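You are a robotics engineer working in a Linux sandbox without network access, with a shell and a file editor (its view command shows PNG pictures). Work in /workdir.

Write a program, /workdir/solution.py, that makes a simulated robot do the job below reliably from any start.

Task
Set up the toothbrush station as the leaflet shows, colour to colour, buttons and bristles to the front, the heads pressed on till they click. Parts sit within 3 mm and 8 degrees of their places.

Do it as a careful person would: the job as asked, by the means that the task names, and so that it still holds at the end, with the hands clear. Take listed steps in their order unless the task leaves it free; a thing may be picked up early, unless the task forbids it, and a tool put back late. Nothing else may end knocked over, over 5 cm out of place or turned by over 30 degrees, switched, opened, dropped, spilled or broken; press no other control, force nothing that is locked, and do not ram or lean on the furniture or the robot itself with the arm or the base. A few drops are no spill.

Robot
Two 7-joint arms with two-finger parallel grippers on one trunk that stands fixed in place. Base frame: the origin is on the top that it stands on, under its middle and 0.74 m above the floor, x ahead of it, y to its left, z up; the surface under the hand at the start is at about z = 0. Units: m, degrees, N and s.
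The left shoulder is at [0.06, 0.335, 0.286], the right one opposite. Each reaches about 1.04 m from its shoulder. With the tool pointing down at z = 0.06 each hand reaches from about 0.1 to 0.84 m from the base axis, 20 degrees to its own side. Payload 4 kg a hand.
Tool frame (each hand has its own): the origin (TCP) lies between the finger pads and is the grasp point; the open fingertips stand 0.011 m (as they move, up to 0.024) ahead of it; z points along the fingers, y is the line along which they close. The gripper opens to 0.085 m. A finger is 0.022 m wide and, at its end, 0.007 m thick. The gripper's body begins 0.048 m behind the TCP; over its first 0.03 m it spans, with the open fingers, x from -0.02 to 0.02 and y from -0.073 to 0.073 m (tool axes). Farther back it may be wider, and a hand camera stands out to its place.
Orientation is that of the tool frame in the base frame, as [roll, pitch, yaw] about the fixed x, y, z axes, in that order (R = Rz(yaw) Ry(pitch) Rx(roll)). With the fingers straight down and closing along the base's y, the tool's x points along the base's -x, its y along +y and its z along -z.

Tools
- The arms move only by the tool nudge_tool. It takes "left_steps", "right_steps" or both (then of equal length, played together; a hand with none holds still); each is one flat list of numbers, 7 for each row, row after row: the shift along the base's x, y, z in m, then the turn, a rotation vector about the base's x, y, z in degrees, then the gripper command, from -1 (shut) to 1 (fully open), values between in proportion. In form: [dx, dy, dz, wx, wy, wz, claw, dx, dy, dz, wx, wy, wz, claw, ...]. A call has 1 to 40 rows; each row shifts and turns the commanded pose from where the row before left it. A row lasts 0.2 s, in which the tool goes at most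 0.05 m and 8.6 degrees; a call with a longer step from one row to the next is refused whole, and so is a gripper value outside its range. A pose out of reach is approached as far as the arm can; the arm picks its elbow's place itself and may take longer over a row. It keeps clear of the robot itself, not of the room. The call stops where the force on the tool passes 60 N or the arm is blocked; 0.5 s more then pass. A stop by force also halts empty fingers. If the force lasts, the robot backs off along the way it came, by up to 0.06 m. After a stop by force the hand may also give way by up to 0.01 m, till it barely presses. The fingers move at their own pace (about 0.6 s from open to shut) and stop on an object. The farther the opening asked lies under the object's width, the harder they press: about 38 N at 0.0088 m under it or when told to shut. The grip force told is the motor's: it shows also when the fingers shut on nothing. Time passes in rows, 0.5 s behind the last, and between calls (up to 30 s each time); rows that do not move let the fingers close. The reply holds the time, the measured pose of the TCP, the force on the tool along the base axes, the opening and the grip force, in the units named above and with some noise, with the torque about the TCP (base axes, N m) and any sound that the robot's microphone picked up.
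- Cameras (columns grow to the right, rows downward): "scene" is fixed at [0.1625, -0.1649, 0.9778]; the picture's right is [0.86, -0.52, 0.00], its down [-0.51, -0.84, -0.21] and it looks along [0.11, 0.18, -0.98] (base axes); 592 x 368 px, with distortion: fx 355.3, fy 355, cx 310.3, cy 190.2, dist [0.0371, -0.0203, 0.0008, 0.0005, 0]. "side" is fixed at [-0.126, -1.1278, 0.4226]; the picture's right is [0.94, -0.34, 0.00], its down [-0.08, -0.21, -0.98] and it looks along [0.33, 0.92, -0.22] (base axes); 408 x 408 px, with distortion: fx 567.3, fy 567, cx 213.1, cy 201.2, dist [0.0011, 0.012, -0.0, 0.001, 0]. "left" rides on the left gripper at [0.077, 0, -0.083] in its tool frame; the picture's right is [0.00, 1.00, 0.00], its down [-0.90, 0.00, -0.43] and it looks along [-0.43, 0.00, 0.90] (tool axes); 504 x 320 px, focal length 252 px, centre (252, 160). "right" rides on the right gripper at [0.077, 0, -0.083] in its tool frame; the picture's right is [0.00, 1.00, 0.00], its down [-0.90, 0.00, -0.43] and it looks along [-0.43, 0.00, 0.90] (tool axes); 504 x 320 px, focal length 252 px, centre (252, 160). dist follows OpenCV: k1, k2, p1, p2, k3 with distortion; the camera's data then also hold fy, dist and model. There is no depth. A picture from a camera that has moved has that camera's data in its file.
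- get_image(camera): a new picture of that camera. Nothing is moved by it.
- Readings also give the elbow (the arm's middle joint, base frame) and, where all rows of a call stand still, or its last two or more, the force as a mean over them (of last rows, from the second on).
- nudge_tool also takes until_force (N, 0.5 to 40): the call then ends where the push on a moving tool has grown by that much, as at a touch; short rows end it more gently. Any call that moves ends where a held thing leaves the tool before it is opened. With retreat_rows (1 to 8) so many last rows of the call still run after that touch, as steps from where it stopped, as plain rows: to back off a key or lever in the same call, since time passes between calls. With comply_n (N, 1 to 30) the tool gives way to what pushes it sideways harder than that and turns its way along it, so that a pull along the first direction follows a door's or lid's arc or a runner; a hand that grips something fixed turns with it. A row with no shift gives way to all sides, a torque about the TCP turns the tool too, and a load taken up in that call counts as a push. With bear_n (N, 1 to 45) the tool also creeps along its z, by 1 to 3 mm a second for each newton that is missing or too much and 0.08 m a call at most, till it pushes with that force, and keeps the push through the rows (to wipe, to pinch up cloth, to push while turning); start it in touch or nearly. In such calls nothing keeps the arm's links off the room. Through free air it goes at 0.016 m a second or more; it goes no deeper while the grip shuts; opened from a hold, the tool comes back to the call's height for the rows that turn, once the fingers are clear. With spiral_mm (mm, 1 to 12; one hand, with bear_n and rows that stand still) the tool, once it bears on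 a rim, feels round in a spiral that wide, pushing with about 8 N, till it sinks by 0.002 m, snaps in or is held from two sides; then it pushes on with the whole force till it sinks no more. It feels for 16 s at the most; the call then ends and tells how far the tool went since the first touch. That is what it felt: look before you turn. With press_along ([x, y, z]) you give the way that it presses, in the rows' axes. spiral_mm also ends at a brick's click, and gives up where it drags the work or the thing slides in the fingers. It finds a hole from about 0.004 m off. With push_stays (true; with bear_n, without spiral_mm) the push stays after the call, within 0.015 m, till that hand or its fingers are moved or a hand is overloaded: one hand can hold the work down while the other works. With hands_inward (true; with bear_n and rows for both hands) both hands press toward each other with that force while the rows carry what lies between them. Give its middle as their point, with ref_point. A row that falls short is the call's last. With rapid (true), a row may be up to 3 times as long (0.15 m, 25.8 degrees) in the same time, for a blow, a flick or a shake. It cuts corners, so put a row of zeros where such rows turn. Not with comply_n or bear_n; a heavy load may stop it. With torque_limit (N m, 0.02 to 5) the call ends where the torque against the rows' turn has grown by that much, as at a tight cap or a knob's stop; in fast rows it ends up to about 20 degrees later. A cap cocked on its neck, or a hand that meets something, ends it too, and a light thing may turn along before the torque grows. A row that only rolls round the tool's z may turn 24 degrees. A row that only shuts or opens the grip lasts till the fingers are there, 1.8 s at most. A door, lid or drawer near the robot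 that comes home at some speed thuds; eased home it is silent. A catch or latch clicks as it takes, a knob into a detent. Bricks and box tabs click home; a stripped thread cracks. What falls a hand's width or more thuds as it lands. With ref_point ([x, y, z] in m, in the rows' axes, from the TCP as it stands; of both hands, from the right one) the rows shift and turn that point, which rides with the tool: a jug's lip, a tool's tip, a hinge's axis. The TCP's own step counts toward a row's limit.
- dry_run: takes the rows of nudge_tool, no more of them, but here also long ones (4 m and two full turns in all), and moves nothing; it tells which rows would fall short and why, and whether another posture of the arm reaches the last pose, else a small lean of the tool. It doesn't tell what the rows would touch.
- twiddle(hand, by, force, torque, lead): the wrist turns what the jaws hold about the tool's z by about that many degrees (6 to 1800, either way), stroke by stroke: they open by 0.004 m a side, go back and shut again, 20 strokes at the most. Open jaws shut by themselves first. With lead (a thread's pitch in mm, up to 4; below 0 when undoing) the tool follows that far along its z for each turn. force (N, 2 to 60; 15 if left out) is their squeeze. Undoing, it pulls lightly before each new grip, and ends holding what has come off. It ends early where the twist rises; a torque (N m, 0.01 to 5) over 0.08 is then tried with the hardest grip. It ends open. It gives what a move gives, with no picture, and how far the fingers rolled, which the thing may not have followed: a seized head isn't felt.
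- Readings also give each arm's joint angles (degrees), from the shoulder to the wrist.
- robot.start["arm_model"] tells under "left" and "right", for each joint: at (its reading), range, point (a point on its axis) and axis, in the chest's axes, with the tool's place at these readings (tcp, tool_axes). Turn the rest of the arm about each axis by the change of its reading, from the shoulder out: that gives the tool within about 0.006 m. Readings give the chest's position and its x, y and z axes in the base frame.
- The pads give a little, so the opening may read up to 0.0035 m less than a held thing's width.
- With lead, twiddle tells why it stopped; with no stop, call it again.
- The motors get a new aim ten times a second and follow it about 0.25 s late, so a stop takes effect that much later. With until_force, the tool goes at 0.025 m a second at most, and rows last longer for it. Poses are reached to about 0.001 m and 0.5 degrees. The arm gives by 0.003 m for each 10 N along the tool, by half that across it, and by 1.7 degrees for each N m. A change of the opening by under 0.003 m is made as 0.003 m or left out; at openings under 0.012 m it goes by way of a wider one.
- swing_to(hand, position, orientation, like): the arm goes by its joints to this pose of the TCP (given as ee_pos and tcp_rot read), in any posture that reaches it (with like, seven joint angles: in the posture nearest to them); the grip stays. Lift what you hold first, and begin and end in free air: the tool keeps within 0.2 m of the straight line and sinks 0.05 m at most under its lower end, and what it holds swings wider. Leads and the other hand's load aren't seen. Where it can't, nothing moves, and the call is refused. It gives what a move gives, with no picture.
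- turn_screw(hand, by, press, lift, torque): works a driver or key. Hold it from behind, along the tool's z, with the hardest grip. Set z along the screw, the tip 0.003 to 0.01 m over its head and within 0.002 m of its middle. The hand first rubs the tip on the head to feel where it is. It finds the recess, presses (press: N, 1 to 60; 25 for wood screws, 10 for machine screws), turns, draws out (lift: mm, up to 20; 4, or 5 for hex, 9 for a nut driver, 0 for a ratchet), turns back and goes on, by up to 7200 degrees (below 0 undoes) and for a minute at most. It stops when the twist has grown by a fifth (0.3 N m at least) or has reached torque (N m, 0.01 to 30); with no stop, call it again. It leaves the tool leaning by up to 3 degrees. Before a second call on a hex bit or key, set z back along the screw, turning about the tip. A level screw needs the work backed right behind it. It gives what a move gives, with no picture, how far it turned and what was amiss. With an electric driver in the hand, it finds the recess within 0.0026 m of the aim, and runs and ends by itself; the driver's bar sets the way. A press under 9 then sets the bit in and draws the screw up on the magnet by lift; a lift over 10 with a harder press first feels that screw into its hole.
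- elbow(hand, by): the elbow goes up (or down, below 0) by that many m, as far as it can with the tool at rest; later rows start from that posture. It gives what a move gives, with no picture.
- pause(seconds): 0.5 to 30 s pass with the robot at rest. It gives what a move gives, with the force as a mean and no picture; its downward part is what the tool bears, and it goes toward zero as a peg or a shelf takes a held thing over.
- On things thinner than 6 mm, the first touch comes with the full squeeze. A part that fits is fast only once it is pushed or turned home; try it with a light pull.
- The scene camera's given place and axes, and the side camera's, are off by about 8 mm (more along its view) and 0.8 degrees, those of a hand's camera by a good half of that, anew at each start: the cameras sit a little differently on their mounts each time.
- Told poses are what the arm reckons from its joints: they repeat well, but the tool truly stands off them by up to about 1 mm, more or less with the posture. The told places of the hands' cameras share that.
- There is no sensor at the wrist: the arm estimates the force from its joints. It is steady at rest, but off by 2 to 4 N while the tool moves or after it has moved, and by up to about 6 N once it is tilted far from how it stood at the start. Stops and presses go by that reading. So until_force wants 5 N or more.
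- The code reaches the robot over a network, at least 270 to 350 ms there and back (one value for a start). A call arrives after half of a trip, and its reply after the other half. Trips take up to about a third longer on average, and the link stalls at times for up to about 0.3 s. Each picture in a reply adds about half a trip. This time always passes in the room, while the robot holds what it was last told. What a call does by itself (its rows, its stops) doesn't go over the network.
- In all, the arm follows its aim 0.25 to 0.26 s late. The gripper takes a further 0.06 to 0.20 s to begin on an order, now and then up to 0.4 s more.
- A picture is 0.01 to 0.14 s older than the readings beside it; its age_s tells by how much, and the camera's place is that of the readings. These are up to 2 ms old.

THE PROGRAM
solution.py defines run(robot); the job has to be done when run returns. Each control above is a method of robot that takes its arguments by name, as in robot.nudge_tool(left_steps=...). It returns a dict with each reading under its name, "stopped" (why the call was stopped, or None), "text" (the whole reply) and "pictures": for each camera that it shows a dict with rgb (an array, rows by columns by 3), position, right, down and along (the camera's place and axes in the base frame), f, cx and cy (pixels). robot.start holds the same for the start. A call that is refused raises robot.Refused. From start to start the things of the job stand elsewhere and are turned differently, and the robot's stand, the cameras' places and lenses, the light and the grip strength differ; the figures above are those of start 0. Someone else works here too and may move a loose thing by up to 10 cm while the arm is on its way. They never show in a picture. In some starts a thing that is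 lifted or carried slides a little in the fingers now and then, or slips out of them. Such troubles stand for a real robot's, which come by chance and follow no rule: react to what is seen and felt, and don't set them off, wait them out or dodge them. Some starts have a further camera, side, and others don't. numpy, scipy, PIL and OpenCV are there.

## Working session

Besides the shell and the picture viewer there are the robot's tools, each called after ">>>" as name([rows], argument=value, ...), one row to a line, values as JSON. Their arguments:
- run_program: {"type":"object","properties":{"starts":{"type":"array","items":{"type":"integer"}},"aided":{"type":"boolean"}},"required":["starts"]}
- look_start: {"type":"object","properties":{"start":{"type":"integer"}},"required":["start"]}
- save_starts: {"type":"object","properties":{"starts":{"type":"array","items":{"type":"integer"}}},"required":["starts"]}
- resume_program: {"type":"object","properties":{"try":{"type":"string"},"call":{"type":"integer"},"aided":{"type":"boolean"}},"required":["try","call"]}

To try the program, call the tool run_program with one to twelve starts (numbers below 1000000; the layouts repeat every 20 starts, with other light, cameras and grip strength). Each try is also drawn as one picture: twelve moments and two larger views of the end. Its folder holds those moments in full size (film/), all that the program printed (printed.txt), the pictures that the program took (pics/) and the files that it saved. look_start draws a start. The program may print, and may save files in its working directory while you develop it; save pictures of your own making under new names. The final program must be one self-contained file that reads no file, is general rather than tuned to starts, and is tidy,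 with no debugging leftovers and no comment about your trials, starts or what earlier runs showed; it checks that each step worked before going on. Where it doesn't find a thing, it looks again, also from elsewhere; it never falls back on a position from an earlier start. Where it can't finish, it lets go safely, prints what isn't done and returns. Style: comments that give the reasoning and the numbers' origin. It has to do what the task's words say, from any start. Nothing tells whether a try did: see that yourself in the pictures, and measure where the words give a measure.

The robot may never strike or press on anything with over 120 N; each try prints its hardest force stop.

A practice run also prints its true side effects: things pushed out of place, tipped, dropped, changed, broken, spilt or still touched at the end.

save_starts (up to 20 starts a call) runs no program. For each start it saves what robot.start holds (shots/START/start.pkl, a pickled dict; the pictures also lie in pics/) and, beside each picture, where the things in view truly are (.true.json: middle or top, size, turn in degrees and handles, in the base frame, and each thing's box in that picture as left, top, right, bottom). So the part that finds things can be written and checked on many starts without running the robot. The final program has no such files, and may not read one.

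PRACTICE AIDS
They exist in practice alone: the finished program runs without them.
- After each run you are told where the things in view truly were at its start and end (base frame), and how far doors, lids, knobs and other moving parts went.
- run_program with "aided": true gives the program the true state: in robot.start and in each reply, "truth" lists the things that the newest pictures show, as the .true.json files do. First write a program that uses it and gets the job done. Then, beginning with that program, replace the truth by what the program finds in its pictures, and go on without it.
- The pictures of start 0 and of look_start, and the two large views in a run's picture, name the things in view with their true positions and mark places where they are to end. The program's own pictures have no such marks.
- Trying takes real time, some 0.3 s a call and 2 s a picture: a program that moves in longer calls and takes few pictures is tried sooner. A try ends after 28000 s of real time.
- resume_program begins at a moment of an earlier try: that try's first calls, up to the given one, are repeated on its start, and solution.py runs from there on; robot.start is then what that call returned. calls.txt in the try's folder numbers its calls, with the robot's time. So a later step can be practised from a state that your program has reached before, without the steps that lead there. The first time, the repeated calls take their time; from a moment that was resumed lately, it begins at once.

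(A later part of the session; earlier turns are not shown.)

View /workdir/dev/m.png

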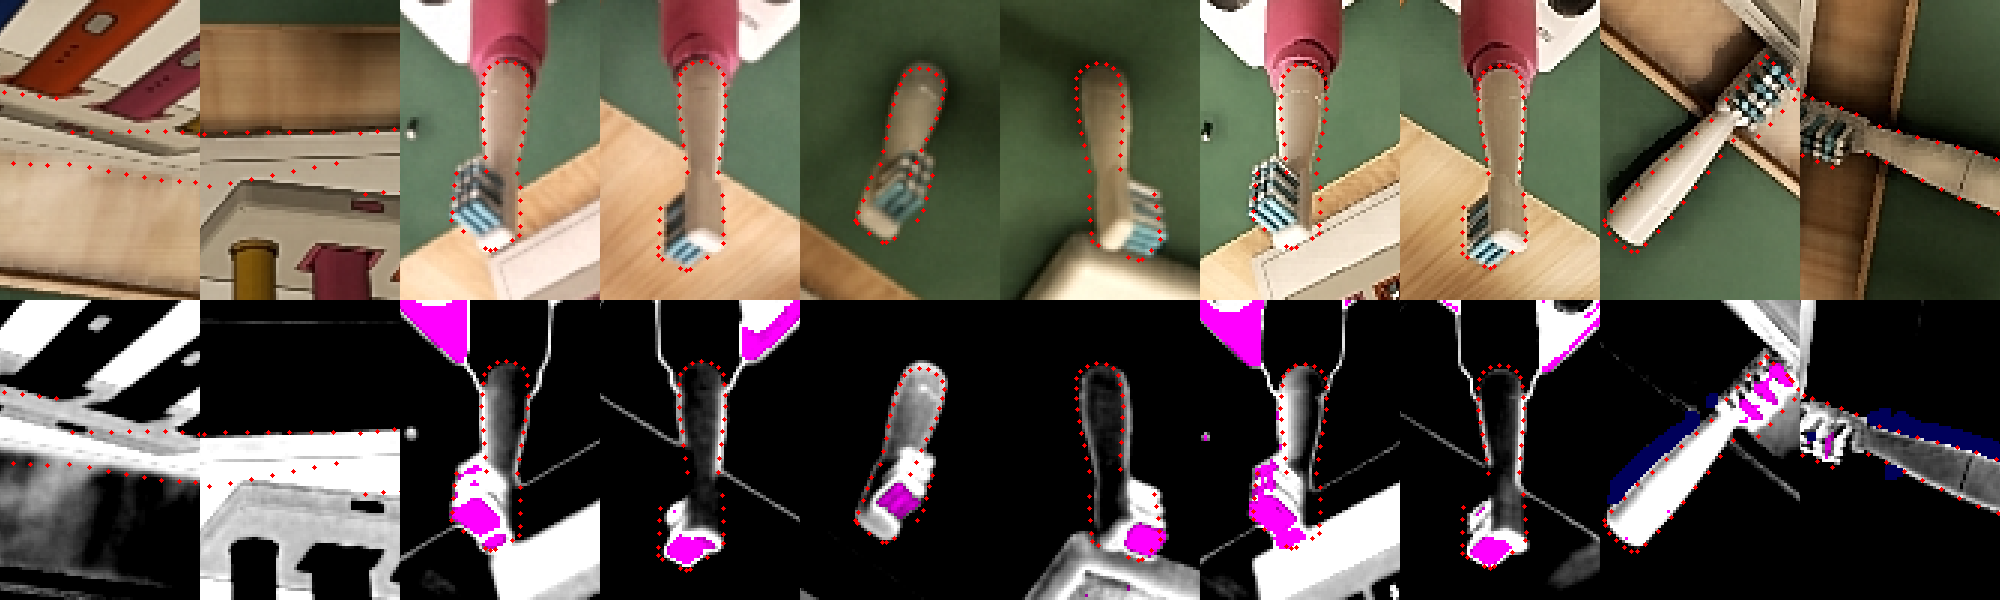

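```bash
cd /workdir; wc -l src/*; cat src/a_head.py src/b_hand.py
```

```text
   18 src/a_head.py
  283 src/b_hand.py
  179 src/c_view.py
  430 src/d_parts.py
  235 src/e_plan.py
  361 src/f_job.py
 1506 total
"""Set up the toothbrush station: handles, rings, heads (pressed till they click), sand timer.

Everything is found with the two hand cameras.  They are first calibrated on the station's
coloured socket frames.  Each part is then located by fitting its outline to colour evidence in
several pictures, and a grasp is chosen that is free of collisions both where the part lies and
where it has to go.  A part that cannot go there in one grasp is first stood up or laid out on a
free spot.  Every step ends with a look, and what is not in its place is done again.

Units are m, degrees and N.  The kit's measures were taken from calibrated close-up pictures,
the gripper's from its data sheet.
"""
from functools import lru_cache

import cv2
import numpy as np
from scipy.optimize import least_squares
from scipy.spatial.transform import Rotation

# ---------------------------------------------------------------------------------------------
# Poses
# ---------------------------------------------------------------------------------------------
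UP = np.array([0.0, 0.0, 1.0])
DOWN = np.diag([-1.0, 1.0, -1.0])  # fingers down, closing along y, camera on the robot's side


def turn(vector):
    """Rotation matrices from rotation vectors in degrees."""
    return Rotation.from_rotvec(np.array(vector, float), degrees=True).as_matrix()


def turn_z(angle):
    return turn(np.multiply.outer(angle, UP))


def unit(vectors):
    return vectors / np.linalg.norm(vectors, axis=-1, keepdims=True)


def angle_between(a, b):
    return np.degrees(np.arccos(np.clip(np.sum(a * b, axis=-1), -1, 1)))


def upright_turn(axis):
    """Rotation vector of the shortest turn that takes the vertical to this axis."""
    return unit(np.cross(UP, axis) + [1e-9, 0, 0]) * angle_between(axis, UP)[..., None]


def frame(place, axes=np.eye(3)):
    """Homogeneous transforms (also many at once)."""
    shape = np.broadcast_shapes(np.shape(place)[:-1], np.shape(axes)[:-2])
    result = np.zeros(shape + (4, 4))
    result[..., :3, :3], result[..., :3, 3], result[..., 3, 3] = axes, place, 1
    return result


def carry(pose, points):
    """Points (n x 3) given in a frame, in the frame's parent."""
    return points @ np.swapaxes(pose[..., :3, :3], -1, -2) + pose[..., None, :3, 3]


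def raised(pose, height):
    return frame(np.multiply.outer(height, UP)) @ pose


def tool_pose(coordinates):
    """From (x, y, z, lean about x, lean about y, yaw): DOWN is first yawed, then leant."""
    q = np.array(coordinates, float)
    flat = q.reshape(-1, 6)
    axes = turn(flat[:, [3, 4, 4]] * [1, 1, 0]) @ turn_z(flat[:, 5]) @ DOWN
    return frame(q[..., :3], axes.reshape(q.shape[:-1] + (3, 3)))


def lean_of(poses):
    return angle_between(poses[..., :3, 2], -UP)


def combinations(*values):
    return [grid.ravel() for grid in np.meshgrid(*[np.array(v, float) for v in values], indexing='ij')]


def ramp(value, low, high):
    return np.clip((value - low) / (high - low), 0, 1)


# ---------------------------------------------------------------------------------------------
# The gripper (tool frame)
# ---------------------------------------------------------------------------------------------
FULL_OPENING = 0.085
PAD_HALF_WIDTH, PAD_LENGTH = 0.011, 0.0375
CAMERA_PLACE = np.array([0.077, 0.0, -0.083])
CAMERA_ALONG = np.array([-0.43, 0.0, 0.90])
WRIST_BACK, UPPER_ARM, FOREARM = 0.31, 0.421, 0.314  # from the arm model


def fingertip(opening):
    """How far the fingertips stand ahead of the TCP: they swing on 57.5 mm links."""
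    return np.sqrt(0.0575 ** 2 - (opening / 2 - 0.0057) ** 2) - 0.033


def box_corners(x, y, z):
    return np.array([[a, b, c] for a in x for b in y for c in z], float)


def finger_blocks(opening):
    """Both fingers as convex blocks, each a pair of rectangles (x range, y range, z)."""
    inner, tip = opening / 2, fingertip(opening)
    pad, link = (-PAD_HALF_WIDTH, PAD_HALF_WIDTH), (-0.0195, 0.0195)
    blocks = [
        [(pad, (inner, inner + 0.007), tip), (pad, (inner, inner + 0.013), tip - 0.006)],
        [(pad, (inner, inner + 0.013), tip - 0.006), (pad, (inner, inner + 0.014), tip - 0.034)],
        [((-0.0135, 0.0135), (inner + 0.002, inner + 0.016), tip - 0.034),
         ((-0.0135, 0.0135), (inner + 0.002, inner + 0.030), tip - 0.051)],
        [((-0.0135, 0.0135), (inner + 0.015, inner + 0.030), tip - 0.051),
         ((-0.0135, 0.0135), (0.040, 0.073), -0.076)],
        [(link, (inner + 0.002, inner + 0.014), tip - 0.038), (link, (0.006, 0.020), -0.075)],
    ]
    return blocks + [[(x, (-y[1], -y[0]), z) for x, y, z in block] for block in blocks]


def spaced(low, high, spacing):
    return np.linspace(low, high, int(np.ceil(np.max(np.abs(np.subtract(high, low))) / spacing)) + 1)


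def block_points(blocks, spacing):
    """Points on the surfaces of such blocks."""
    points = []
    for block in blocks:
        layers = spaced(*[np.r_[x, y, z] for x, y, z in block], spacing)
        for number, (x0, x1, y0, y1, z) in enumerate(layers):
            points += [(x, y, z) for x in spaced(x0, x1, spacing) for y in spaced(y0, y1, spacing)
                       if number in (0, len(layers) - 1) or x in (x0, x1) or y in (y0, y1)]
    return np.array(points)


@lru_cache(maxsize=None)
def finger_points(opening):
    return block_points(finger_blocks(opening), 0.007)


def body_points():
    boxes = [((-0.02, 0.02), (-0.042, 0.042), (-0.048, -0.078)),  # palm
             ((0.04, 0.10), (-0.02, 0.02), (-0.074, -0.112)),  # camera
             ((-0.062, -0.033), (-0.015, 0.015), (-0.08, -0.122)),  # cable plug
             ((0.03, 0.075), (-0.045, 0.045), (-0.17, -0.20))]  # wrist module
    around = np.linspace(0, 2 * np.pi, 24, endpoint=False)
    tube = [(r * np.cos(a), r * np.sin(a), z) for a in around for r, z in
            [(0.03, -0.076)] + [(0.042 if z > -0.15 else 0.047, z) for z in spaced(-0.076, -0.36, 0.018)]]
    return np.vstack([block_points([[(x, y, z) for z in ends] for x, y, ends in boxes], 0.013), tube])


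BODY_POINTS = body_points()


# ---------------------------------------------------------------------------------------------
# One arm with its gripper and camera
# ---------------------------------------------------------------------------------------------
class Hand:
    """The arm is kept with its elbow straight over the line from shoulder to wrist.  There it is
    clear of the wall, and its joints follow from the tool's pose alone."""

    def __init__(self, robot, name):
        self.robot, self.name = robot, name
        self.side = 1 if name == 'left' else -1
        self.shoulder = np.array([0.06, 0.335 * self.side, 0.286])
        self.park = tool_pose([0.36, 0.36 * self.side, 0.36, 0, 0, 180])  # last joint in mid-range
        self.mount = np.zeros(6)  # the camera's shift (m) and turn (rad) from its told place
        self.white = np.array([225.0, 215.0, 198.0])  # under warm room light, until it is measured
        self.wall = 0.47  # y of the wall on the left: as near as it may be, until the station is found
        self.jaws = FULL_OPENING  # the opening that is asked for
        self.load = None  # points of the held part, in the tool frame
        self.take_reply(robot.start)

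    def take_reply(self, reply):
        axes = Rotation.from_euler('xyz', reply[self.name + '_tcp_rot'], degrees=True).as_matrix()
        self.pose = frame(reply[self.name + '_ee_pos'], axes)
        self.opening = reply[self.name + '_opening']
        self.squeeze = reply[self.name + '_finger_force']
        self.elbow = np.array(reply[self.name + '_elbow'], float)
        self.stopped = reply.get('stopped')
        self.heard = ' '.join(line for line in reply.get('text', '').splitlines() if 'heard' in line)

    def posture(self, poses):
        """For tool poses: the way from shoulder to wrist, the elbow's place, the wrist's bend (below
        0 where it would fold the other way) and the last joint's angle."""
        along = poses[..., :3, 2]
        reach = poses[..., :3, 3] - WRIST_BACK * along - self.shoulder
        length = np.linalg.norm(reach, axis=-1, keepdims=True)
        line = reach / length
        across = unit(np.cross(line, UP))
        share = np.clip((FOREARM ** 2 + length ** 2 - UPPER_ARM ** 2) / (2 * FOREARM * length), -1, 1)
        forearm = line * share - np.cross(across, line) * np.sqrt(1 - share ** 2)
        hinge = np.cross(along, forearm)
        bend = angle_between(forearm, along) * np.sign(np.sum(hinge * across, axis=-1))
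        twist = np.arctan2(-np.sum(hinge * poses[..., :3, 0], axis=-1), np.sum(hinge * poses[..., :3, 1], axis=-1))
        return reach, self.shoulder + reach - FOREARM * forearm, bend, np.degrees(twist)

    def strain(self, poses):
        """0 for an easy pose, up to 1 at the end of what the arm is asked for, more beyond that.  The
        elbow folds to a reach of 0.25 m, the wrist bends to 117 degrees, the last joint turns to 175."""
        reach, elbow, bend, twist = self.posture(poses)
        length = np.linalg.norm(reach, axis=-1)
        return np.max([np.zeros_like(length), (0.31 - length) / 0.04, (length - 0.66) / 0.05,
                       (25 - bend) / 15, (bend - 95) / 15, (abs(twist) - 120) / 40,
                       (elbow[..., 1] - self.wall + 0.15) / 0.04], axis=0)

    def coordinates(self, pose):
        """The inverse of tool_pose.  Paths are straight in these, so the yaw is counted in the same
        turn as the last joint: then no path crosses that joint's end."""
        lean = upright_turn(-pose[..., :3, 2])
        level = turn(-lean) @ pose[..., :3, :3] @ DOWN
        reach, _, _, twist = self.posture(pose)
        about = 180 + np.degrees(np.arctan2(reach[..., 1], reach[..., 0])) + twist
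        yaw = about + (np.degrees(np.arctan2(level[..., 1, 0], level[..., 0, 0])) - about + 180) % 360 - 180
        return np.concatenate([pose[..., :3, 3], lean[..., :2], yaw[..., None]], axis=-1)

    def between(self, start, end, step, angle):
        """Poses from just after start to end, at most a step (m) and an angle apart."""
        a, b = self.coordinates(start), self.coordinates(end)
        swing = np.linalg.norm(b[3:5] - a[3:5]) + abs(b[5] - a[5])
        count = int(max(1, np.ceil(np.linalg.norm(b[:3] - a[:3]) / step), np.ceil(swing / angle)))
        return list(tool_pose(np.linspace(a, b, count + 1)[1:]))

    def nudge(self, poses, **options):
        steps = []
        for last, pose in zip([self.pose, *poses], poses):
            spin = Rotation.from_matrix(pose[:3, :3] @ last[:3, :3].T).as_rotvec(degrees=True)
            steps += [*(pose[:3, 3] - last[:3, 3]), *spin, 2 * self.jaws / FULL_OPENING - 1]
        self.take_reply(self.robot.nudge_tool(**{self.name + '_steps': [float(v) for v in steps]}, **options))

    def holding(self):
        """Empty fingers go on to the opening that was asked for."""
        return self.opening > self.jaws + 0.003 and self.squeeze > 5

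    def move(self, *path, step=0.045):
        """Through free air; False if the arm fell short or lost its load.  A quarter of each turn of
        the tool goes into a swing of the elbow, which is put back after 160 degrees, or after 30 if
        it is near the wall."""
        step, angle = (step, 8.3) if self.load is None else (min(step, 0.02), 5)
        poses = []
        for start, end in zip([self.pose, *path], path):
            if not np.allclose(start, end, atol=0.0005):  # a still row keeps the corner from being cut
                poses += self.between(start, end, step, angle) + [end]
        while len(poses) > 1:
            near_wall = self.elbow[1] > self.wall - 0.2
            turned = np.cumsum([angle_between(a[:3, 1], b[:3, 1]) for a, b in zip([self.pose, *poses], poses)])
            count = min(40, np.sum(turned < (30 if near_wall else 160)), len(poses) - 1)
            self.nudge(poses[:count])
            poses = poses[count - 1:] if count < len(poses) - 1 else [poses[count - 1]]
            if self.stopped or self.miss(poses[0]) > 0.012 or (self.load is not None and not self.holding()):
                return False
            swing = self.elbow - self.posture(self.pose)[1]
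            if np.linalg.norm(swing) > 0.15 or (swing[1] > 0.03 and self.elbow[1] > self.wall - 0.14):
                self.take_reply(self.robot.elbow(hand=self.name, by=0.1))
        return True

    def feel(self, target, force, step=0.002):
        """Toward the target until something pushes back with this force; True if it did.  A stop comes
        0.25 s late, so at 2 mm a row the push grows by another 8 N."""
        poses = self.between(self.pose, target, step, 4)
        for first in range(0, len(poses), 40):
            self.nudge(poses[first:first + 40], until_force=force)
            if self.stopped:
                return True
        return False

    def miss(self, target):
        """How far off the tool is, at the TCP or at the ends of what it may hold."""
        points = np.array([[0, 0, 0], [0, 0, 0.12], [0.05, 0, 0]])
        return np.linalg.norm(carry(self.pose, points) - carry(target, points), axis=1).max()

    def trim(self, target):
        """Take out what the joints' friction leaves of a move; False if that is over 2 mm."""
        for _ in range(3):
            if self.miss(target) > 0.0005:
                self.nudge(self.between(self.pose, target, 0.01, 4))
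        return self.miss(target) < 0.002

    def set_jaws(self, opening):
        self.jaws = float(np.clip(opening, 0, FULL_OPENING))
        self.nudge([self.pose] * 2)

    def swing_to_park(self):
        """From any posture to the one that the paths are planned for."""
        self.nudge(self.between(self.pose, raised(self.pose, max(0, 0.36 - self.pose[2, 3])), 0.03, 8))
        angles = Rotation.from_matrix(self.park[:3, :3]).as_euler('xyz', degrees=True)
        try:
            self.take_reply(self.robot.swing_to(hand=self.name, position=self.park[:3, 3].tolist(),
                                                orientation=angles.tolist(), like=[0, 10, 0, 80, 0, 90, 0]))
        except self.robot.Refused:
            self.move(self.park)

    def picture(self):
        return View(self, self.robot.get_image(camera=self.name)['pictures'][self.name])


def looking_at(point, distance, lean_x=0.0, lean_y=0.0, yaw=180.0):
    """The tool poses that have this point in the middle of the hand camera's picture."""
    distance, *angles = np.broadcast_arrays(distance, 0, 0, 0, lean_x, lean_y, yaw)
    offset = CAMERA_PLACE + np.multiply.outer(distance, CAMERA_ALONG)
    return frame(point) @ tool_pose(np.stack(angles, axis=-1)) @ frame(-offset)
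```

```bash
cd /workdir; cat src/c_view.py src/d_parts.py
```

```text
# ---------------------------------------------------------------------------------------------
# Pictures
# ---------------------------------------------------------------------------------------------
def chroma(rgb, white):
    """log(R/G) and log(G/B) against white, which shade hardly changes.  The cameras bleach
    highlights, which the inner logarithm undoes; the 12 calms the noise in the dark."""
    level = np.log(-np.log(1 - np.minimum(rgb * white[1] / white + 12, 270) / 280))
    return level[..., :2] - level[..., 1:]


def colour_evidence(rgb, white, colour):
    """How surely each pixel has this colour, from 0 to 1.  The chromas are: board (-0.3, 0.3),
    wood (0.1, 0.2) to (0.45, 0.6), blue (-0.6, -0.85), pink (0.9, -0.3), orange (1.05, 1.0),
    yellow (0.3, 1.6), a head's body (0, 0.1), its bristles and the sand (-0.35, -0.2).  Each ramp
    is centred about halfway to the neighbouring colour."""
    if colour == 'hole':  # darker than its neighbourhood
        level = rgb.max(axis=2) + 5
        return 1 - cv2.GaussianBlur(level, (0, 0), 1) / cv2.GaussianBlur(cv2.dilate(level, np.ones((13, 13))), (0, 0), 2)
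    red, warm = np.moveaxis(chroma(rgb, white), -1, 0)
    lit = ramp(rgb[..., 1] / white[1], 0.12, 0.25)
    if colour == 'blue':
        return ramp(-warm, 0.15, 0.55) * ramp(-red, -0.3, -0.1)
    if colour == 'pink':
        return ramp(red - warm, 0.2, 0.8) * ramp(red, 0.15, 0.4) * ramp(-warm, -0.3, -0.1)
    if colour == 'orange':
        return ramp(red, 0.48, 0.8) * ramp(warm, 0.2, 0.45) * ramp(red - 0.45 * warm, 0, 0.25)
    if colour == 'yellow':
        return ramp(warm - red, 0.4, 0.9) * ramp(warm, 0.65, 1.0)
    if colour == 'cyan':
        return ramp(-red, 0.05, 0.2) * ramp(-warm, -0.12, 0.02) * ramp(warm, -0.6, -0.4) * lit
    ground = np.minimum(np.hypot(red + 0.31, warm - 0.29), np.hypot(red - 0.24, warm - 0.34))
    pale = np.minimum(np.hypot(red, warm - 0.08), np.hypot(red + 0.3, warm + 0.15))
    return ramp(ground - pale, -0.15, 0.2) * ramp(-pale, -0.4, -0.28) * lit


class View:
    """A picture of a hand camera.  What is hidden, or black in shade, counts as unknown (NaN)."""

    def __init__(self, hand, picture):
        self.hand, self.tool, self.opening = hand, hand.pose, hand.opening
        self.rgb = cv2.GaussianBlur(np.asarray(picture['rgb'], np.float32), (0, 0), 0.6)
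        axes = np.array([picture['right'], picture['down'], picture['along']]).T
        self.told = frame(picture['position'], Rotation.from_matrix(axes).as_matrix())
        self.focal = picture['f']
        self.centre = np.array([picture['cx'], picture['cy']]) - 0.5

    def camera(self, mount=None):
        mount = self.hand.mount if mount is None else mount
        return self.told @ frame(mount[:3], turn(np.degrees(mount[3:])))

    @property
    def eye(self):
        return self.camera()[:3, 3]

    def pixels(self, local):
        return local[..., :2] / np.maximum(local[..., 2:], 1e-3) * self.focal + self.centre

    def project(self, points, mount=None):
        camera = self.camera(mount)
        return self.pixels((points - camera[:3, 3]) @ camera[:3, :3])

    def rays(self, pixels):
        return np.c_[(pixels - self.centre) / self.focal, np.ones(len(pixels))] @ self.camera()[:3, :3].T

    def hidden(self, solids, margin=2):
        """The pixels behind the fingers and behind these convex sets of points."""
        fingers = [carry(self.tool, np.vstack([box_corners(x, y, [z]) for x, y, z in block]))
                   for block in finger_blocks(self.opening)]
        mask = np.zeros(self.rgb.shape[:2], np.uint8)
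        for points in fingers + list(solids):
            corners = np.clip(self.project(points), -3000, 3000).round().astype(np.int32)
            cv2.fillConvexPoly(mask, cv2.convexHull(corners), 1)
        return cv2.dilate(mask, np.ones((2 * margin + 1,) * 2, np.uint8)) > 0

    def evidence(self, colour, solids=()):
        found = colour_evidence(self.rgb, self.hand.white, colour).astype(np.float32)
        black = cv2.erode(self.rgb.max(axis=2), np.ones((3, 3))) < 14
        found[self.hidden(solids) | (black & (colour != 'hole'))] = np.nan
        return found


def sample(image, pixels):
    """Bilinear values at an (n x m x 2) array of pixels; NaN outside of the picture."""
    pixels = np.clip(pixels, -9, 9999).astype(np.float32)
    return np.vstack([cv2.remap(image, part, None, cv2.INTER_LINEAR, borderValue=(np.nan,) * 4)
                      for part in np.array_split(pixels, len(pixels) // 30000 + 1)])


# ---------------------------------------------------------------------------------------------
# The station.  Its frame: origin on the table under its middle, -x to the front.
# ---------------------------------------------------------------------------------------------
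BOARD_TOP, SOCKET_FLOOR, STATION_TOP = 0.009, 0.017, 0.033
SOCKETS = {'blue': 0.068, 'orange': 0.016, 'pink': -0.036}  # y of each colour's socket
TIMER_HOLE = -0.083
FRAME_HALF = np.array([0.0166, 0.0186])  # outer edge of the 4 mm wide coloured frames


def frame_edges(count):
    """Points on the outer edges of the three coloured frames, and their outward normals."""
    along = np.linspace(-0.75, 0.75, count)
    places = [(side, t) for side in (-1, 1) for t in along] + [(t, side) for side in (-1, 1) for t in along]
    normals = np.c_[np.trunc(places), np.zeros(4 * count)]
    points = [np.c_[places * FRAME_HALF + [0, y], np.full(4 * count, STATION_TOP)] for y in SOCKETS.values()]
    return np.array(points), np.array([normals] * 3)


def station_pose(x, y, yaw):
    return frame(np.stack(np.broadcast_arrays(x, y, 0.0), axis=-1), turn_z(yaw))


def match_station(view, guess, reach, step, yaws, solids=()):
    """Search a grid round the guess (x, y, yaw) for the three frames on white."""
    points, normals = frame_edges(2)
    white = view.evidence('white', solids)
    colours = [view.evidence(colour, solids) for colour in SOCKETS]
    x, y = combinations(*[spaced(-reach, reach, step)] * 2)
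    best = (0.0, guess)
    for yaw in guess[2] + np.array(yaws, float):
        poses = station_pose(guess[0] + x, guess[1] + y, yaw)
        match = np.mean([np.nan_to_num(sample(colour, view.project(carry(poses, p - 0.002 * n))) *
                                       sample(white, view.project(carry(poses, p + 0.004 * n))))
                         for colour, p, n in zip(colours, points, normals)], axis=(0, 2))
        i = match.argmax()
        if match[i] > best[0]:
            best = (match[i], np.array([guess[0] + x[i], guess[1] + y[i], yaw]))
    return best


def measure_edges(view, station, solids=()):
    """Find the frames' outer edges within 3 pixels of where this station pose puts them.
    Returns the model points that were found, their pixels and the edge normals in the picture."""
    points, normals = (a.reshape(-1, 3) for a in frame_edges(9))
    pose = station_pose(*station)
    at, outside, beside = (view.project(carry(pose, points + 0.001 * shift))
                           for shift in (0, normals, np.cross(normals, UP)))
    across = (beside - at)[:, ::-1] * [1, -1]
    across *= (np.sign(np.sum(across * (outside - at), axis=1)) / np.linalg.norm(across, axis=1))[:, None]
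    level = view.rgb / view.hand.white
    whiteness = (level.min(axis=2) - 0.7 * level.max(axis=2)).astype(np.float32)  # any colour is low
    whiteness[view.hidden(solids)] = np.nan
    offsets = np.arange(-3.75, 3.8, 0.25)
    profile = sample(whiteness, at[:, None] + offsets[:, None] * across[:, None])
    rise, offsets = np.nan_to_num(profile[:, 6:] - profile[:, :-6]), offsets[3:-3]
    peak = rise.max(axis=1, keepdims=True)
    weight = np.clip(rise - 0.6 * peak, 0, None) * (abs(offsets - offsets[rise.argmax(axis=1), None]) < 1.6)
    shift = weight @ offsets / (weight.sum(axis=1) + 1e-9)
    found = (peak[:, 0] > 0.07) & np.isfinite(profile).all(axis=1)
    return points[found], (at + shift[:, None] * across)[found], across[found]


def fit_station(views, guesses, calibrate, solids=()):
    """The station's (x, y, yaw) from the frames' edges, and with calibrate also the mount of
    the camera.  Blur moves every edge outward alike, which is one more unknown."""
    hand = views[0].hand
    unknowns = np.r_[np.mean(guesses, axis=0), 0.0, hand.mount if calibrate else []]
    for _ in range(3):
        edges = [measure_edges(view, guess, solids) for view, guess in zip(views, guesses)]

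        def residuals(u):
            mount = u[4:] if calibrate else hand.mount
            errors = [np.sum((view.project(carry(station_pose(*u[:3]), points), mount) - at) * across, axis=1) + u[3]
                      for view, (points, at, across) in zip(views, edges)]
            # Mounts are told to about 4 mm and 0.45 degrees; that counts as 0.3 pixels.
            return np.concatenate(errors + [u[3:4], 0.3 * mount / ([0.004] * 3 + [0.008] * 3)])

        scale = np.array([1e-3, 1e-3, 0.3, 1] + [1e-3] * 6)[:len(unknowns)]
        unknowns = least_squares(residuals, unknowns, loss='soft_l1', f_scale=0.4, x_scale=scale).x
        guesses = [unknowns[:3]] * len(views)
        if calibrate:
            hand.mount = unknowns[4:]
    return unknowns[:3], int(np.sum(abs(residuals(unknowns)[:-7]) < 0.7))


def station_white(view, station):
    points, normals = (a.reshape(-1, 3) for a in frame_edges(5))
    around = carry(station_pose(*station), points + 0.006 * normals)
    return np.nanmedian(sample(view.rgb, view.project(around)[None])[0], axis=0)


# ---------------------------------------------------------------------------------------------
# The parts.  Their frames: origin in the middle, z up as they finally stand, -x to the front.
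# ---------------------------------------------------------------------------------------------
class Piece:
    """A column with rounded-rectangle sections (z, x of the middle, flat x, flat y, radius)."""

    def __init__(self, colour, sections, samples=6, ends=(-1, 1)):
        self.colour, self.ends, self.sections = colour, ends, np.array(sections, float)
        low, high = self.sections[[0, -1], 0]
        self.sides = self.at(low + (high - low) * (np.arange(samples) + 0.5) / samples)
        around = np.linspace(0, 2 * np.pi, 36, endpoint=False)[:, None]
        self.hull = self.rim(self.sections, around[::3]).reshape(-1, 3)
        dense = self.at(np.linspace(low, high, int((high - low) / 0.002) + 2))
        filled = np.vstack([dense] + [self.sections[[0, -1]] * [1, 1, k, k, k] for k in (0.2, 0.5, 0.75)])
        self.skin = self.rim(filled, around).reshape(-1, 3)

    def at(self, heights):
        return np.stack([np.interp(heights, self.sections[:, 0], column) for column in self.sections.T], axis=-1)

    @staticmethod
    def rim(sections, angles):
        """The points of these sections where the surface faces these azimuths."""
        z, x, flat_x, flat_y, radius = sections.T
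        cos, sin = np.cos(angles), np.sin(angles)
        return np.stack(np.broadcast_arrays(x + flat_x * np.tanh(4 * cos) + radius * cos,
                                            flat_y * np.tanh(4 * sin) + radius * sin, z), axis=-1)

    def outline(self, eyes):
        """The outline seen from each eye (part frame): its points and their outward directions."""
        x, y, z = (eyes - [self.sides[0, 1], 0, 0]).T[..., None]
        facing = np.arctan2(y, x)
        half = np.arccos(np.minimum(1, self.sides[:, 4].mean() / np.hypot(x, y)))
        arc, count = np.linspace(-0.85, 0.85, 7), len(self.sides)
        angles = [np.repeat(facing + half, count, axis=1), np.repeat(facing - half, count, axis=1)]
        sections, lengthwise = [self.sides, self.sides], [np.zeros(2 * count)]
        for end in self.ends:  # of an end that faces the eye the far rim is the outline, else the near
            section = self.sections[-1 if end > 0 else 0]
            angles.append(np.where(end * (z - section[0]) > 0, facing + np.pi + (np.pi - half) * arc,
                                   facing + half * arc))
            sections.append(np.tile(section, (len(arc), 1)))
            lengthwise.append(np.full(len(arc), 0.7 * end))
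        angles, lengthwise = np.hstack(angles), np.concatenate(lengthwise)
        radial = np.sqrt(1 - lengthwise ** 2)
        outward = np.stack(np.broadcast_arrays(radial * np.cos(angles), radial * np.sin(angles), lengthwise), axis=-1)
        return self.rim(np.vstack(sections), angles), outward


def rod(colour, low, high, radius, samples=2):
    return Piece(colour, [(low, 0, 0, 0, radius), (high, 0, 0, 0, radius)], samples)


class Hold:
    """A stretch of a part's axis that the pads may take, with the part's width there.  The
    azimuths are those of the jaws (0: closing along y).  Only a final hold fixes the part in the
    fingers well enough to put it in its place."""

    def __init__(self, low, high, width, centres, azimuths=range(0, 360, 15), cost=0.0, final=True):
        self.axis = np.outer(np.arange(low + 0.0005, high, 0.001), UP)
        self.width, self.centres, self.azimuths, self.cost, self.final = width, centres, azimuths, cost, final


class Part:
    """A kind of part tells:
    marks      which way round it is: (colour, points, weight, the side they show from or None)
    entry      how far it sinks from the first rim that it can meet to its seat
    slack      how far over its seat it may be let go
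    most_lean  how far the tool may lean while it puts the part there
    bites      how far the fingertips may reach past a hold's centre; shifts: the same across the pads
    grip       how much of its axis the pads should cover; keep_off: the stretch that they must not
    """
    marks, shifts, slack, keep_off, stand, rests_on = (), (0,), 0.0, None, None, None
    round = reversible = socketed = False

    def __init__(self, name, pieces):
        self.name, self.pieces = name, pieces
        self.skin = np.vstack([piece.skin for piece in pieces])
        self.hull = np.vstack([piece.hull for piece in pieces])
        self.pose, self.seat = None, None  # None while it is lost; its place in the station's frame
        self.last_seen, self.views, self.over_seat = np.array([0.25, 0.0, 0.0]), [], False
        self.done, self.tries, self.bad_picks = False, 0, []

    def solids(self):
        return [carry(self.pose, piece.hull) for piece in self.pieces]

    def underside(self, poses):
        """How far the lowest point lies under the middle."""
        return -np.min(poses[..., 2, :3] @ self.hull.T, axis=-1)


class Handle(Part):
    socketed = True
    entry, most_lean, bites, grip = 0.016, 20, (0.012, 0.007), 0.015
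    keep_off = np.outer(spaced(0.002, 0.021, 0.002), UP)  # the button must not be pressed
    holds = [Hold(-0.06, 0.046, 0.027, (0.042, 0.039, -0.015, -0.03, -0.045), (0, 180)),
             Hold(-0.06, 0.046, 0.023, (0.042, 0.039, -0.015, -0.03, -0.045), (90, 270), cost=0.6),
             Hold(-0.06, 0.046, 0.027, (0.039, -0.015, -0.04), cost=2.0, final=False)]
< truncated lines 276-340 >
...ange(self.SIZE[i]) for i in (0, 1))

    def cells(self, points):
        index = ((points[..., :2] - self.CORNER) / self.CELL + 0.5).astype(np.int32)
        return np.clip(index[..., 0], 0, self.SIZE[0] - 1), np.clip(index[..., 1], 0, self.SIZE[1] - 1)

    def height(self, points):
        return self.heights[self.cells(points)]

    def gap(self, poses, points):
        """For each pose, the least height of these points over what stands under them."""
        if poses.ndim > 2 and poses[..., 0, 0].size > 500:  # in batches, to spare memory
            flat = poses.reshape(-1, 4, 4)
            return np.concatenate([self.gap(flat[i:i + 500], points)
                                   for i in range(0, len(flat), 500)]).reshape(poses.shape[:-2])
        world = carry(poses.astype(np.float32), points.astype(np.float32))
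        return np.min(world[..., 2] - self.height(world), axis=-1)

    def within(self, corners):
        outline = cv2.convexHull(np.stack(self.cells(corners)[::-1], axis=-1))
        return cv2.fillConvexPoly(np.zeros(self.SIZE, np.uint8), outline, 1) > 0

    def add_block(self, corners):
        np.maximum(self.heights, self.within(corners) * np.float32(corners[:, 2].max()), out=self.heights)

    def add_points(self, points):
        np.maximum.at(self.heights, self.cells(points), points[:, 2])

    def widened(self, margin):
        size = 2 * round(margin / self.CELL) + 1
        return Relief(cv2.dilate(self.heights, cv2.getStructuringElement(cv2.MORPH_ELLIPSE, (size, size))))


def pillar(x, y, radius, top):
    return rod(None, 0, top, radius * 1.03).hull + [x, y, 0]


class Scene:
    """What is known of the room.  The board lies loose, so all on it is kept in its frame."""
    BOARD = box_corners((-0.13, 0.15), (-0.33, 0.33), [BOARD_TOP])
    STATION = box_corners((-0.045, 0.045), (-0.108, 0.108), [STATION_TOP])
    ROBOT = [pillar(0.06, 0.335, 0.048, TALL), pillar(0.06, -0.335, 0.048, TALL),  # the arms' feet
             pillar(0, 0, 0.052, 0.06), box_corners((-0.09, 0.073), (-0.032, 0.032), [0.105]),  # the mast's foot
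             box_corners((-0.2, 0.025), (-0.025, 0.025), [TALL])]

    def __init__(self):
        self.handles = [Handle(colour) for colour in ('pink', 'orange', 'blue')]
        self.rings = [Ring(handle.pieces[0].colour, handle) for handle in self.handles]
        self.heads = [Head(handle, ring) for handle, ring in zip(self.handles, self.rings)]
        self.timer = Timer()
        self.parts = self.handles + self.rings + self.heads + [self.timer]
        self.station = None  # x, y, yaw
        self.stands = []  # the handles' holders and the heads' pegs
        self.leaflet, self.wall = None, None  # x of the leaflet's foot, y of the wall on the left

    @property
    def frame(self):
        return station_pose(*self.station)

    def set_station(self, station):
        if self.station is None:
            # The leaflet's foot stands at least 15 mm behind the board, the wall 0.26 m beside it.
            self.leaflet, self.wall = station[0] + 0.165, station[1] + 0.59
        else:
            shift = station_pose(*station) @ np.linalg.inv(self.frame)
            for part in self.parts:
                if part.pose is not None and self.ground().height(part.pose[:3, 3]) > 0:
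                    part.pose = shift @ part.pose
        self.station = np.array(station)

    def goal(self, part):
        return self.frame @ frame(part.seat)

    def ground(self):
        """What things can lie on."""
        relief = Relief()
        for block in (self.BOARD, self.STATION):
            relief.add_block(carry(self.frame, block))
        return relief

    def relief(self, without=()):
        relief = self.ground()
        for block in self.ROBOT + [carry(self.frame, stand) for stand in self.stands]:
            relief.add_block(block)
        x, y = relief.x, relief.y
        leaflet = np.clip((x - self.leaflet) * 1.9, 0, 0.275)  # 0.265 m high, leaning back by 30 degrees
        relief.heights += np.outer(leaflet, abs(y - self.station[1]) < 0.34)
        relief.heights[x > self.leaflet + 0.2] = relief.heights[:, y > self.wall] = TALL
        for part in self.parts:
            if part.pose is not None and part not in without:
                relief.add_points(carry(part.pose, part.skin))
        return relief

    def solids(self, without=()):
        return [solid for part in self.parts if part.pose is not None and part not in without for solid in part.solids()]

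    def lookalikes(self, colour):
        """The station's own marks of a colour: the socket's frame and the label in front."""
        if colour not in SOCKETS:
            return []
        x, y = FRAME_HALF
        strips = [box_corners(*ranges, [STATION_TOP]) for side in (-1, 1) for ranges in
                  (((side * x, side * (x - 0.004)), (-y, y)), ((-x, x), (side * y, side * (y - 0.004))))]
        label = box_corners([-0.045], (-0.012, 0.012), (0.012, 0.028))
        return [carry(self.frame, corners + [0, SOCKETS[colour], 0]) for corners in strips + [label]]


# ---------------------------------------------------------------------------------------------
# Finding a part's pose in pictures
# ---------------------------------------------------------------------------------------------
# Spreads of a pose search: shift (m) and turn along x, y, z, and the turn about the part's axis.
FREE = np.array([0.004, 0.004, 0.004, 8, 8, 8, 25])
LEVEL = np.array([0.001, 0.001, 0.001, 0, 0, 2, 10])
RESTING = np.array([0.0015, 0.0015, 0, 0, 0, 2, 10])
SHIFTED = np.array([0.0015, 0.0015, 0, 0, 0, 0, 0])
NEUTRAL = 0.3  # what a hidden bit of outline is worth
CONVINCING = 0.5


class Finder:
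    """Rates poses of a part: its colour should lie just inside of its outline, not just outside."""

    def __init__(self, scene, part, views):
        self.part, self.views, self.ground = part, views, scene.ground()
        self.random = np.random.default_rng(0)
        colours = {piece.colour for piece in part.pieces if piece.colour} | {mark[0] for mark in part.marks}
        others = scene.solids(without=[part])
        self.evidence = [{colour: view.evidence(colour, others + scene.lookalikes(colour)) for colour in colours}
                         for view in views]
        self.cover = scene.relief(without=scene.parts)
        self.floor = Relief(cv2.erode(self.ground.heights, np.ones((3, 3))))  # no part lies deeper than this
        for y in [*SOCKETS.values(), TIMER_HOLE]:
            self.floor.heights[self.floor.within(carry(scene.frame, pillar(0, y, 0.02, 0)))] = SOCKET_FLOOR

    def rate(self, poses, band=0.0012):
        """Per pose: the score, the mean contrast along the visible outline (1 at best), and how
        much outline is visible (in whole views).  band is how far from the outline to look."""
        score, contrast, visible = np.zeros((3, len(poses)))
        for view, evidence in zip(self.views, self.evidence):
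            local = np.linalg.inv(view.camera()) @ poses
            eyes = -np.einsum('nij,ni->nj', local[:, :3, :3], local[:, :3, 3])
            width = np.maximum(band, 1.5 * local[:, 2, 3] / view.focal)[:, None, None]
            values = []
            for piece in (piece for piece in self.part.pieces if piece.colour):
                points, outward = piece.outline(eyes)
                inside, outside = (sample(evidence[piece.colour], view.pixels(carry(local, points + way * width * outward)))
                                   for way in (-1, 1))
                world = carry(poses, points)
                cover = self.cover.height(world)
                sunk = (world[..., 2] < cover - 0.002) & (cover < 0.04) & self.part.socketed & (poses[:, 2:3, 2] > 0.9)
                values.append(np.where(sunk, np.nan, inside - outside))
            values = np.hstack(values)
            contrast += np.nansum(values, axis=1) / values.shape[1]
            visible += np.isfinite(values).mean(axis=1)
            for colour, points, weight, normal in self.part.marks:
                agrees = np.nan_to_num(sample(evidence[colour], view.pixels(carry(local, points))) - 0.4).mean(axis=1)
                shows = 1 if normal is None else ramp(eyes @ normal / np.linalg.norm(eyes, axis=1), 0.15, 0.4)
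                score += weight * agrees * shows
        buried = np.clip(-self.floor.gap(poses, self.part.hull) - 0.002, 0, None)
        score += contrast - NEUTRAL * visible - 100 * buried
        return score, contrast / (visible + 1e-9), visible

    def refine(self, pose, spread, band=0.0012, rounds=10, count=140):
        """Cross-entropy search: draw poses, and draw the next ones like the best of them."""
        def varied(changes):
            axes = turn(changes[:, 3:6]) @ pose[:3, :3] @ turn_z(changes[:, 6] * (not self.part.round))
            return frame(pose[:3, 3] + changes[:, :3], axes)

        mean, covariance = np.zeros(7), np.eye(7)
        for _ in range(rounds):
            draws = self.random.multivariate_normal(mean, covariance, count)
            best = draws[np.argsort(-self.rate(varied(draws * spread), band)[0])[:count // 7]]
            covariance = 0.25 * covariance + 0.75 * (best - mean).T @ (best - mean) / len(best)
            mean = best.mean(axis=0)
        return varied(mean[None] * spread)[0]

    def best_of(self, poses, handicap=0.0):
        return poses[int(np.argmax(self.rate(np.array(poses))[0] - handicap))]

    def polish(self, pose):
        """Fit closely, trying the ways round that look alike, and prefer the pose in which the
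        part would rest: upright or lying (a handle on one of its faces), and on the ground."""
        part = self.part
        pose = self.refine(pose, FREE * 0.5, 0.002, 6)
        turns = [0] if part.round else [0, 90, 180, 270]
        flips = [0] if part.reversible or pose[2, 2] > 0.9 else [0, 180]
        middle = -0.012 * isinstance(part, Handle) * UP  # of what is coloured
        ways = [pose @ frame(middle) @ frame(-turn([flip, 0, 0]) @ middle, turn([flip, 0, 0]) @ turn_z(spin))
                for flip in flips for spin in turns]
        pose = self.refine(self.best_of([self.refine(way, FREE * 0.4, 0.002, 4) for way in ways]), FREE * 0.2)
        if part.reversible and pose[2, 2] < 0:
            pose = pose @ frame([0, 0, 0], turn([180, 0, 0]))
        tilt = angle_between(pose[:3, 2], UP)
        ideal = 0 if tilt < 45 else 90
        if abs(tilt - ideal) > (25 if part.reversible else 7):
            return pose
        level = frame(pose[:3, 3], turn(unit(upright_turn(pose[:3, 2]) + 1e-9) * (ideal - tilt)) @ pose[:3, :3])
        spread = np.ones(7)
        if ideal and isinstance(part, Handle):
            spin = np.degrees(np.arctan2(level[2, 1], level[2, 0]))
            level, spread[6] = level @ frame([0, 0, 0], turn_z((spin + 45) % 90 - 45)), 0
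        resting = raised(level, -self.floor.gap(level, part.hull))
        return self.best_of([pose, self.refine(level, LEVEL * spread), self.refine(resting, RESTING * spread)],
                            np.array([0.06, 0.04, 0]) * len(self.views))

    def guesses(self, count):
        """Random resting poses that put some point of the part on a blob of its colour."""
        part, random, poses = self.part, self.random, []
        spots = [(piece.colour, piece.sides[:, [1, 2, 0]] * [1, 0, 1]) for piece in part.pieces if piece.colour]
        spots += [(colour, points) for colour, points, _, normal in part.marks if normal is None]
        for view, evidence in zip(self.views, self.evidence):
            for colour, points in spots:
                blobs = (np.nan_to_num(evidence[colour]) > 0.5).astype(np.uint8)
                labels = cv2.connectedComponents(blobs)[1]
                v, u = np.nonzero(cv2.erode(blobs, np.ones((2, 2), np.uint8)))
                rays = view.rays(np.c_[u, v])
                depth = cv2.distanceTransform(blobs, cv2.DIST_L2, 3)[v, u] ** 2  # the middles count most
                weight = depth / np.bincount(labels[v, u], depth)[labels[v, u]] ** 0.75
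                weight *= self.cover.height(view.eye + rays * (0.03 - view.eye[2]) / rays[:, 2:]) < 0.3
                if weight.sum() == 0:
                    continue
                n = count // len(self.views) // len(spots)
                rays = rays[random.choice(len(rays), n, p=weight / weight.sum())]
                tilt = np.choose(random.choice(3, n, p=(0.25, 0.55, 0.2)), [0, 90, random.uniform(0, 110, n)])
                axes = (turn_z(random.uniform(0, 360, n)) @ turn(np.outer(tilt, [0, 1, 0]))
                        @ turn_z(random.uniform(0, 360, n)))
                arm = np.einsum('nij,nj->ni', axes, points[random.integers(len(points), size=n)])
                over_ground = part.underside(axes) + arm[:, 2]
                ground = BOARD_TOP
                for _ in range(2):
                    place = view.eye + rays * ((ground + over_ground - view.eye[2]) / rays[:, 2])[:, None] - arm
                    ground = self.ground.height(place)
                poses.append(frame(place, axes)[(self.cover.height(place) < 0.06) & (rays[:, 2] < -0.3)])
        return np.concatenate(poses) if poses else np.zeros((0, 4, 4))

    def convincing(self, pose):
        _, contrast, visible = self.rate(pose[None], 0.002)
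        return contrast[0] > CONVINCING and visible[0] > 0.7

    def gone(self, pose, enough=0.8):
        """Whether the pictures show enough of this place to tell that the part isn't there."""
        _, contrast, visible = self.rate(pose[None], 0.003)
        return contrast[0] < 0.3 and visible[0] > enough

    def find(self, starts):
        """The part's pose near one of these, or elsewhere if that fits clearly better; else None."""
        poses = [self.polish(self.refine(start, FREE * 0.7, 0.003, 5)) for start in starts]
        poses = [pose for pose in poses if self.convincing(pose)]
        other = self.search()
        if other is None or not poses:
            return self.best_of(poses) if poses else other
        return self.best_of(poses + [other], np.r_[np.zeros(len(poses)), 0.1 * len(self.views)])

    def search(self):
        """The part's pose wherever these pictures show it, else None."""
        poses = self.guesses(8000)
        if len(poses) == 0:
            return None
        score, _, visible = self.rate(poses, 0.004)
        poses = poses[np.argsort(-(score + 0.2 * visible * (score > -0.2 * visible)))[:400]]
        starts = []
        while len(poses) and len(starts) < 8:
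            starts.append(self.refine(poses[0], FREE, 0.003, 7, 100))
            alike = abs(poses[:, :3, 2] @ poses[0, :3, 2]) > 0.85
            poses = poses[~(alike & (np.linalg.norm(poses[:, :3, 3] - poses[0, :3, 3], axis=1) < 0.02))]
        starts = np.array(starts)[np.argsort(-self.rate(np.array(starts), 0.002)[0])[:2]]
        pose = self.best_of([self.polish(start) for start in starts])
        return pose if self.convincing(pose) else None
```

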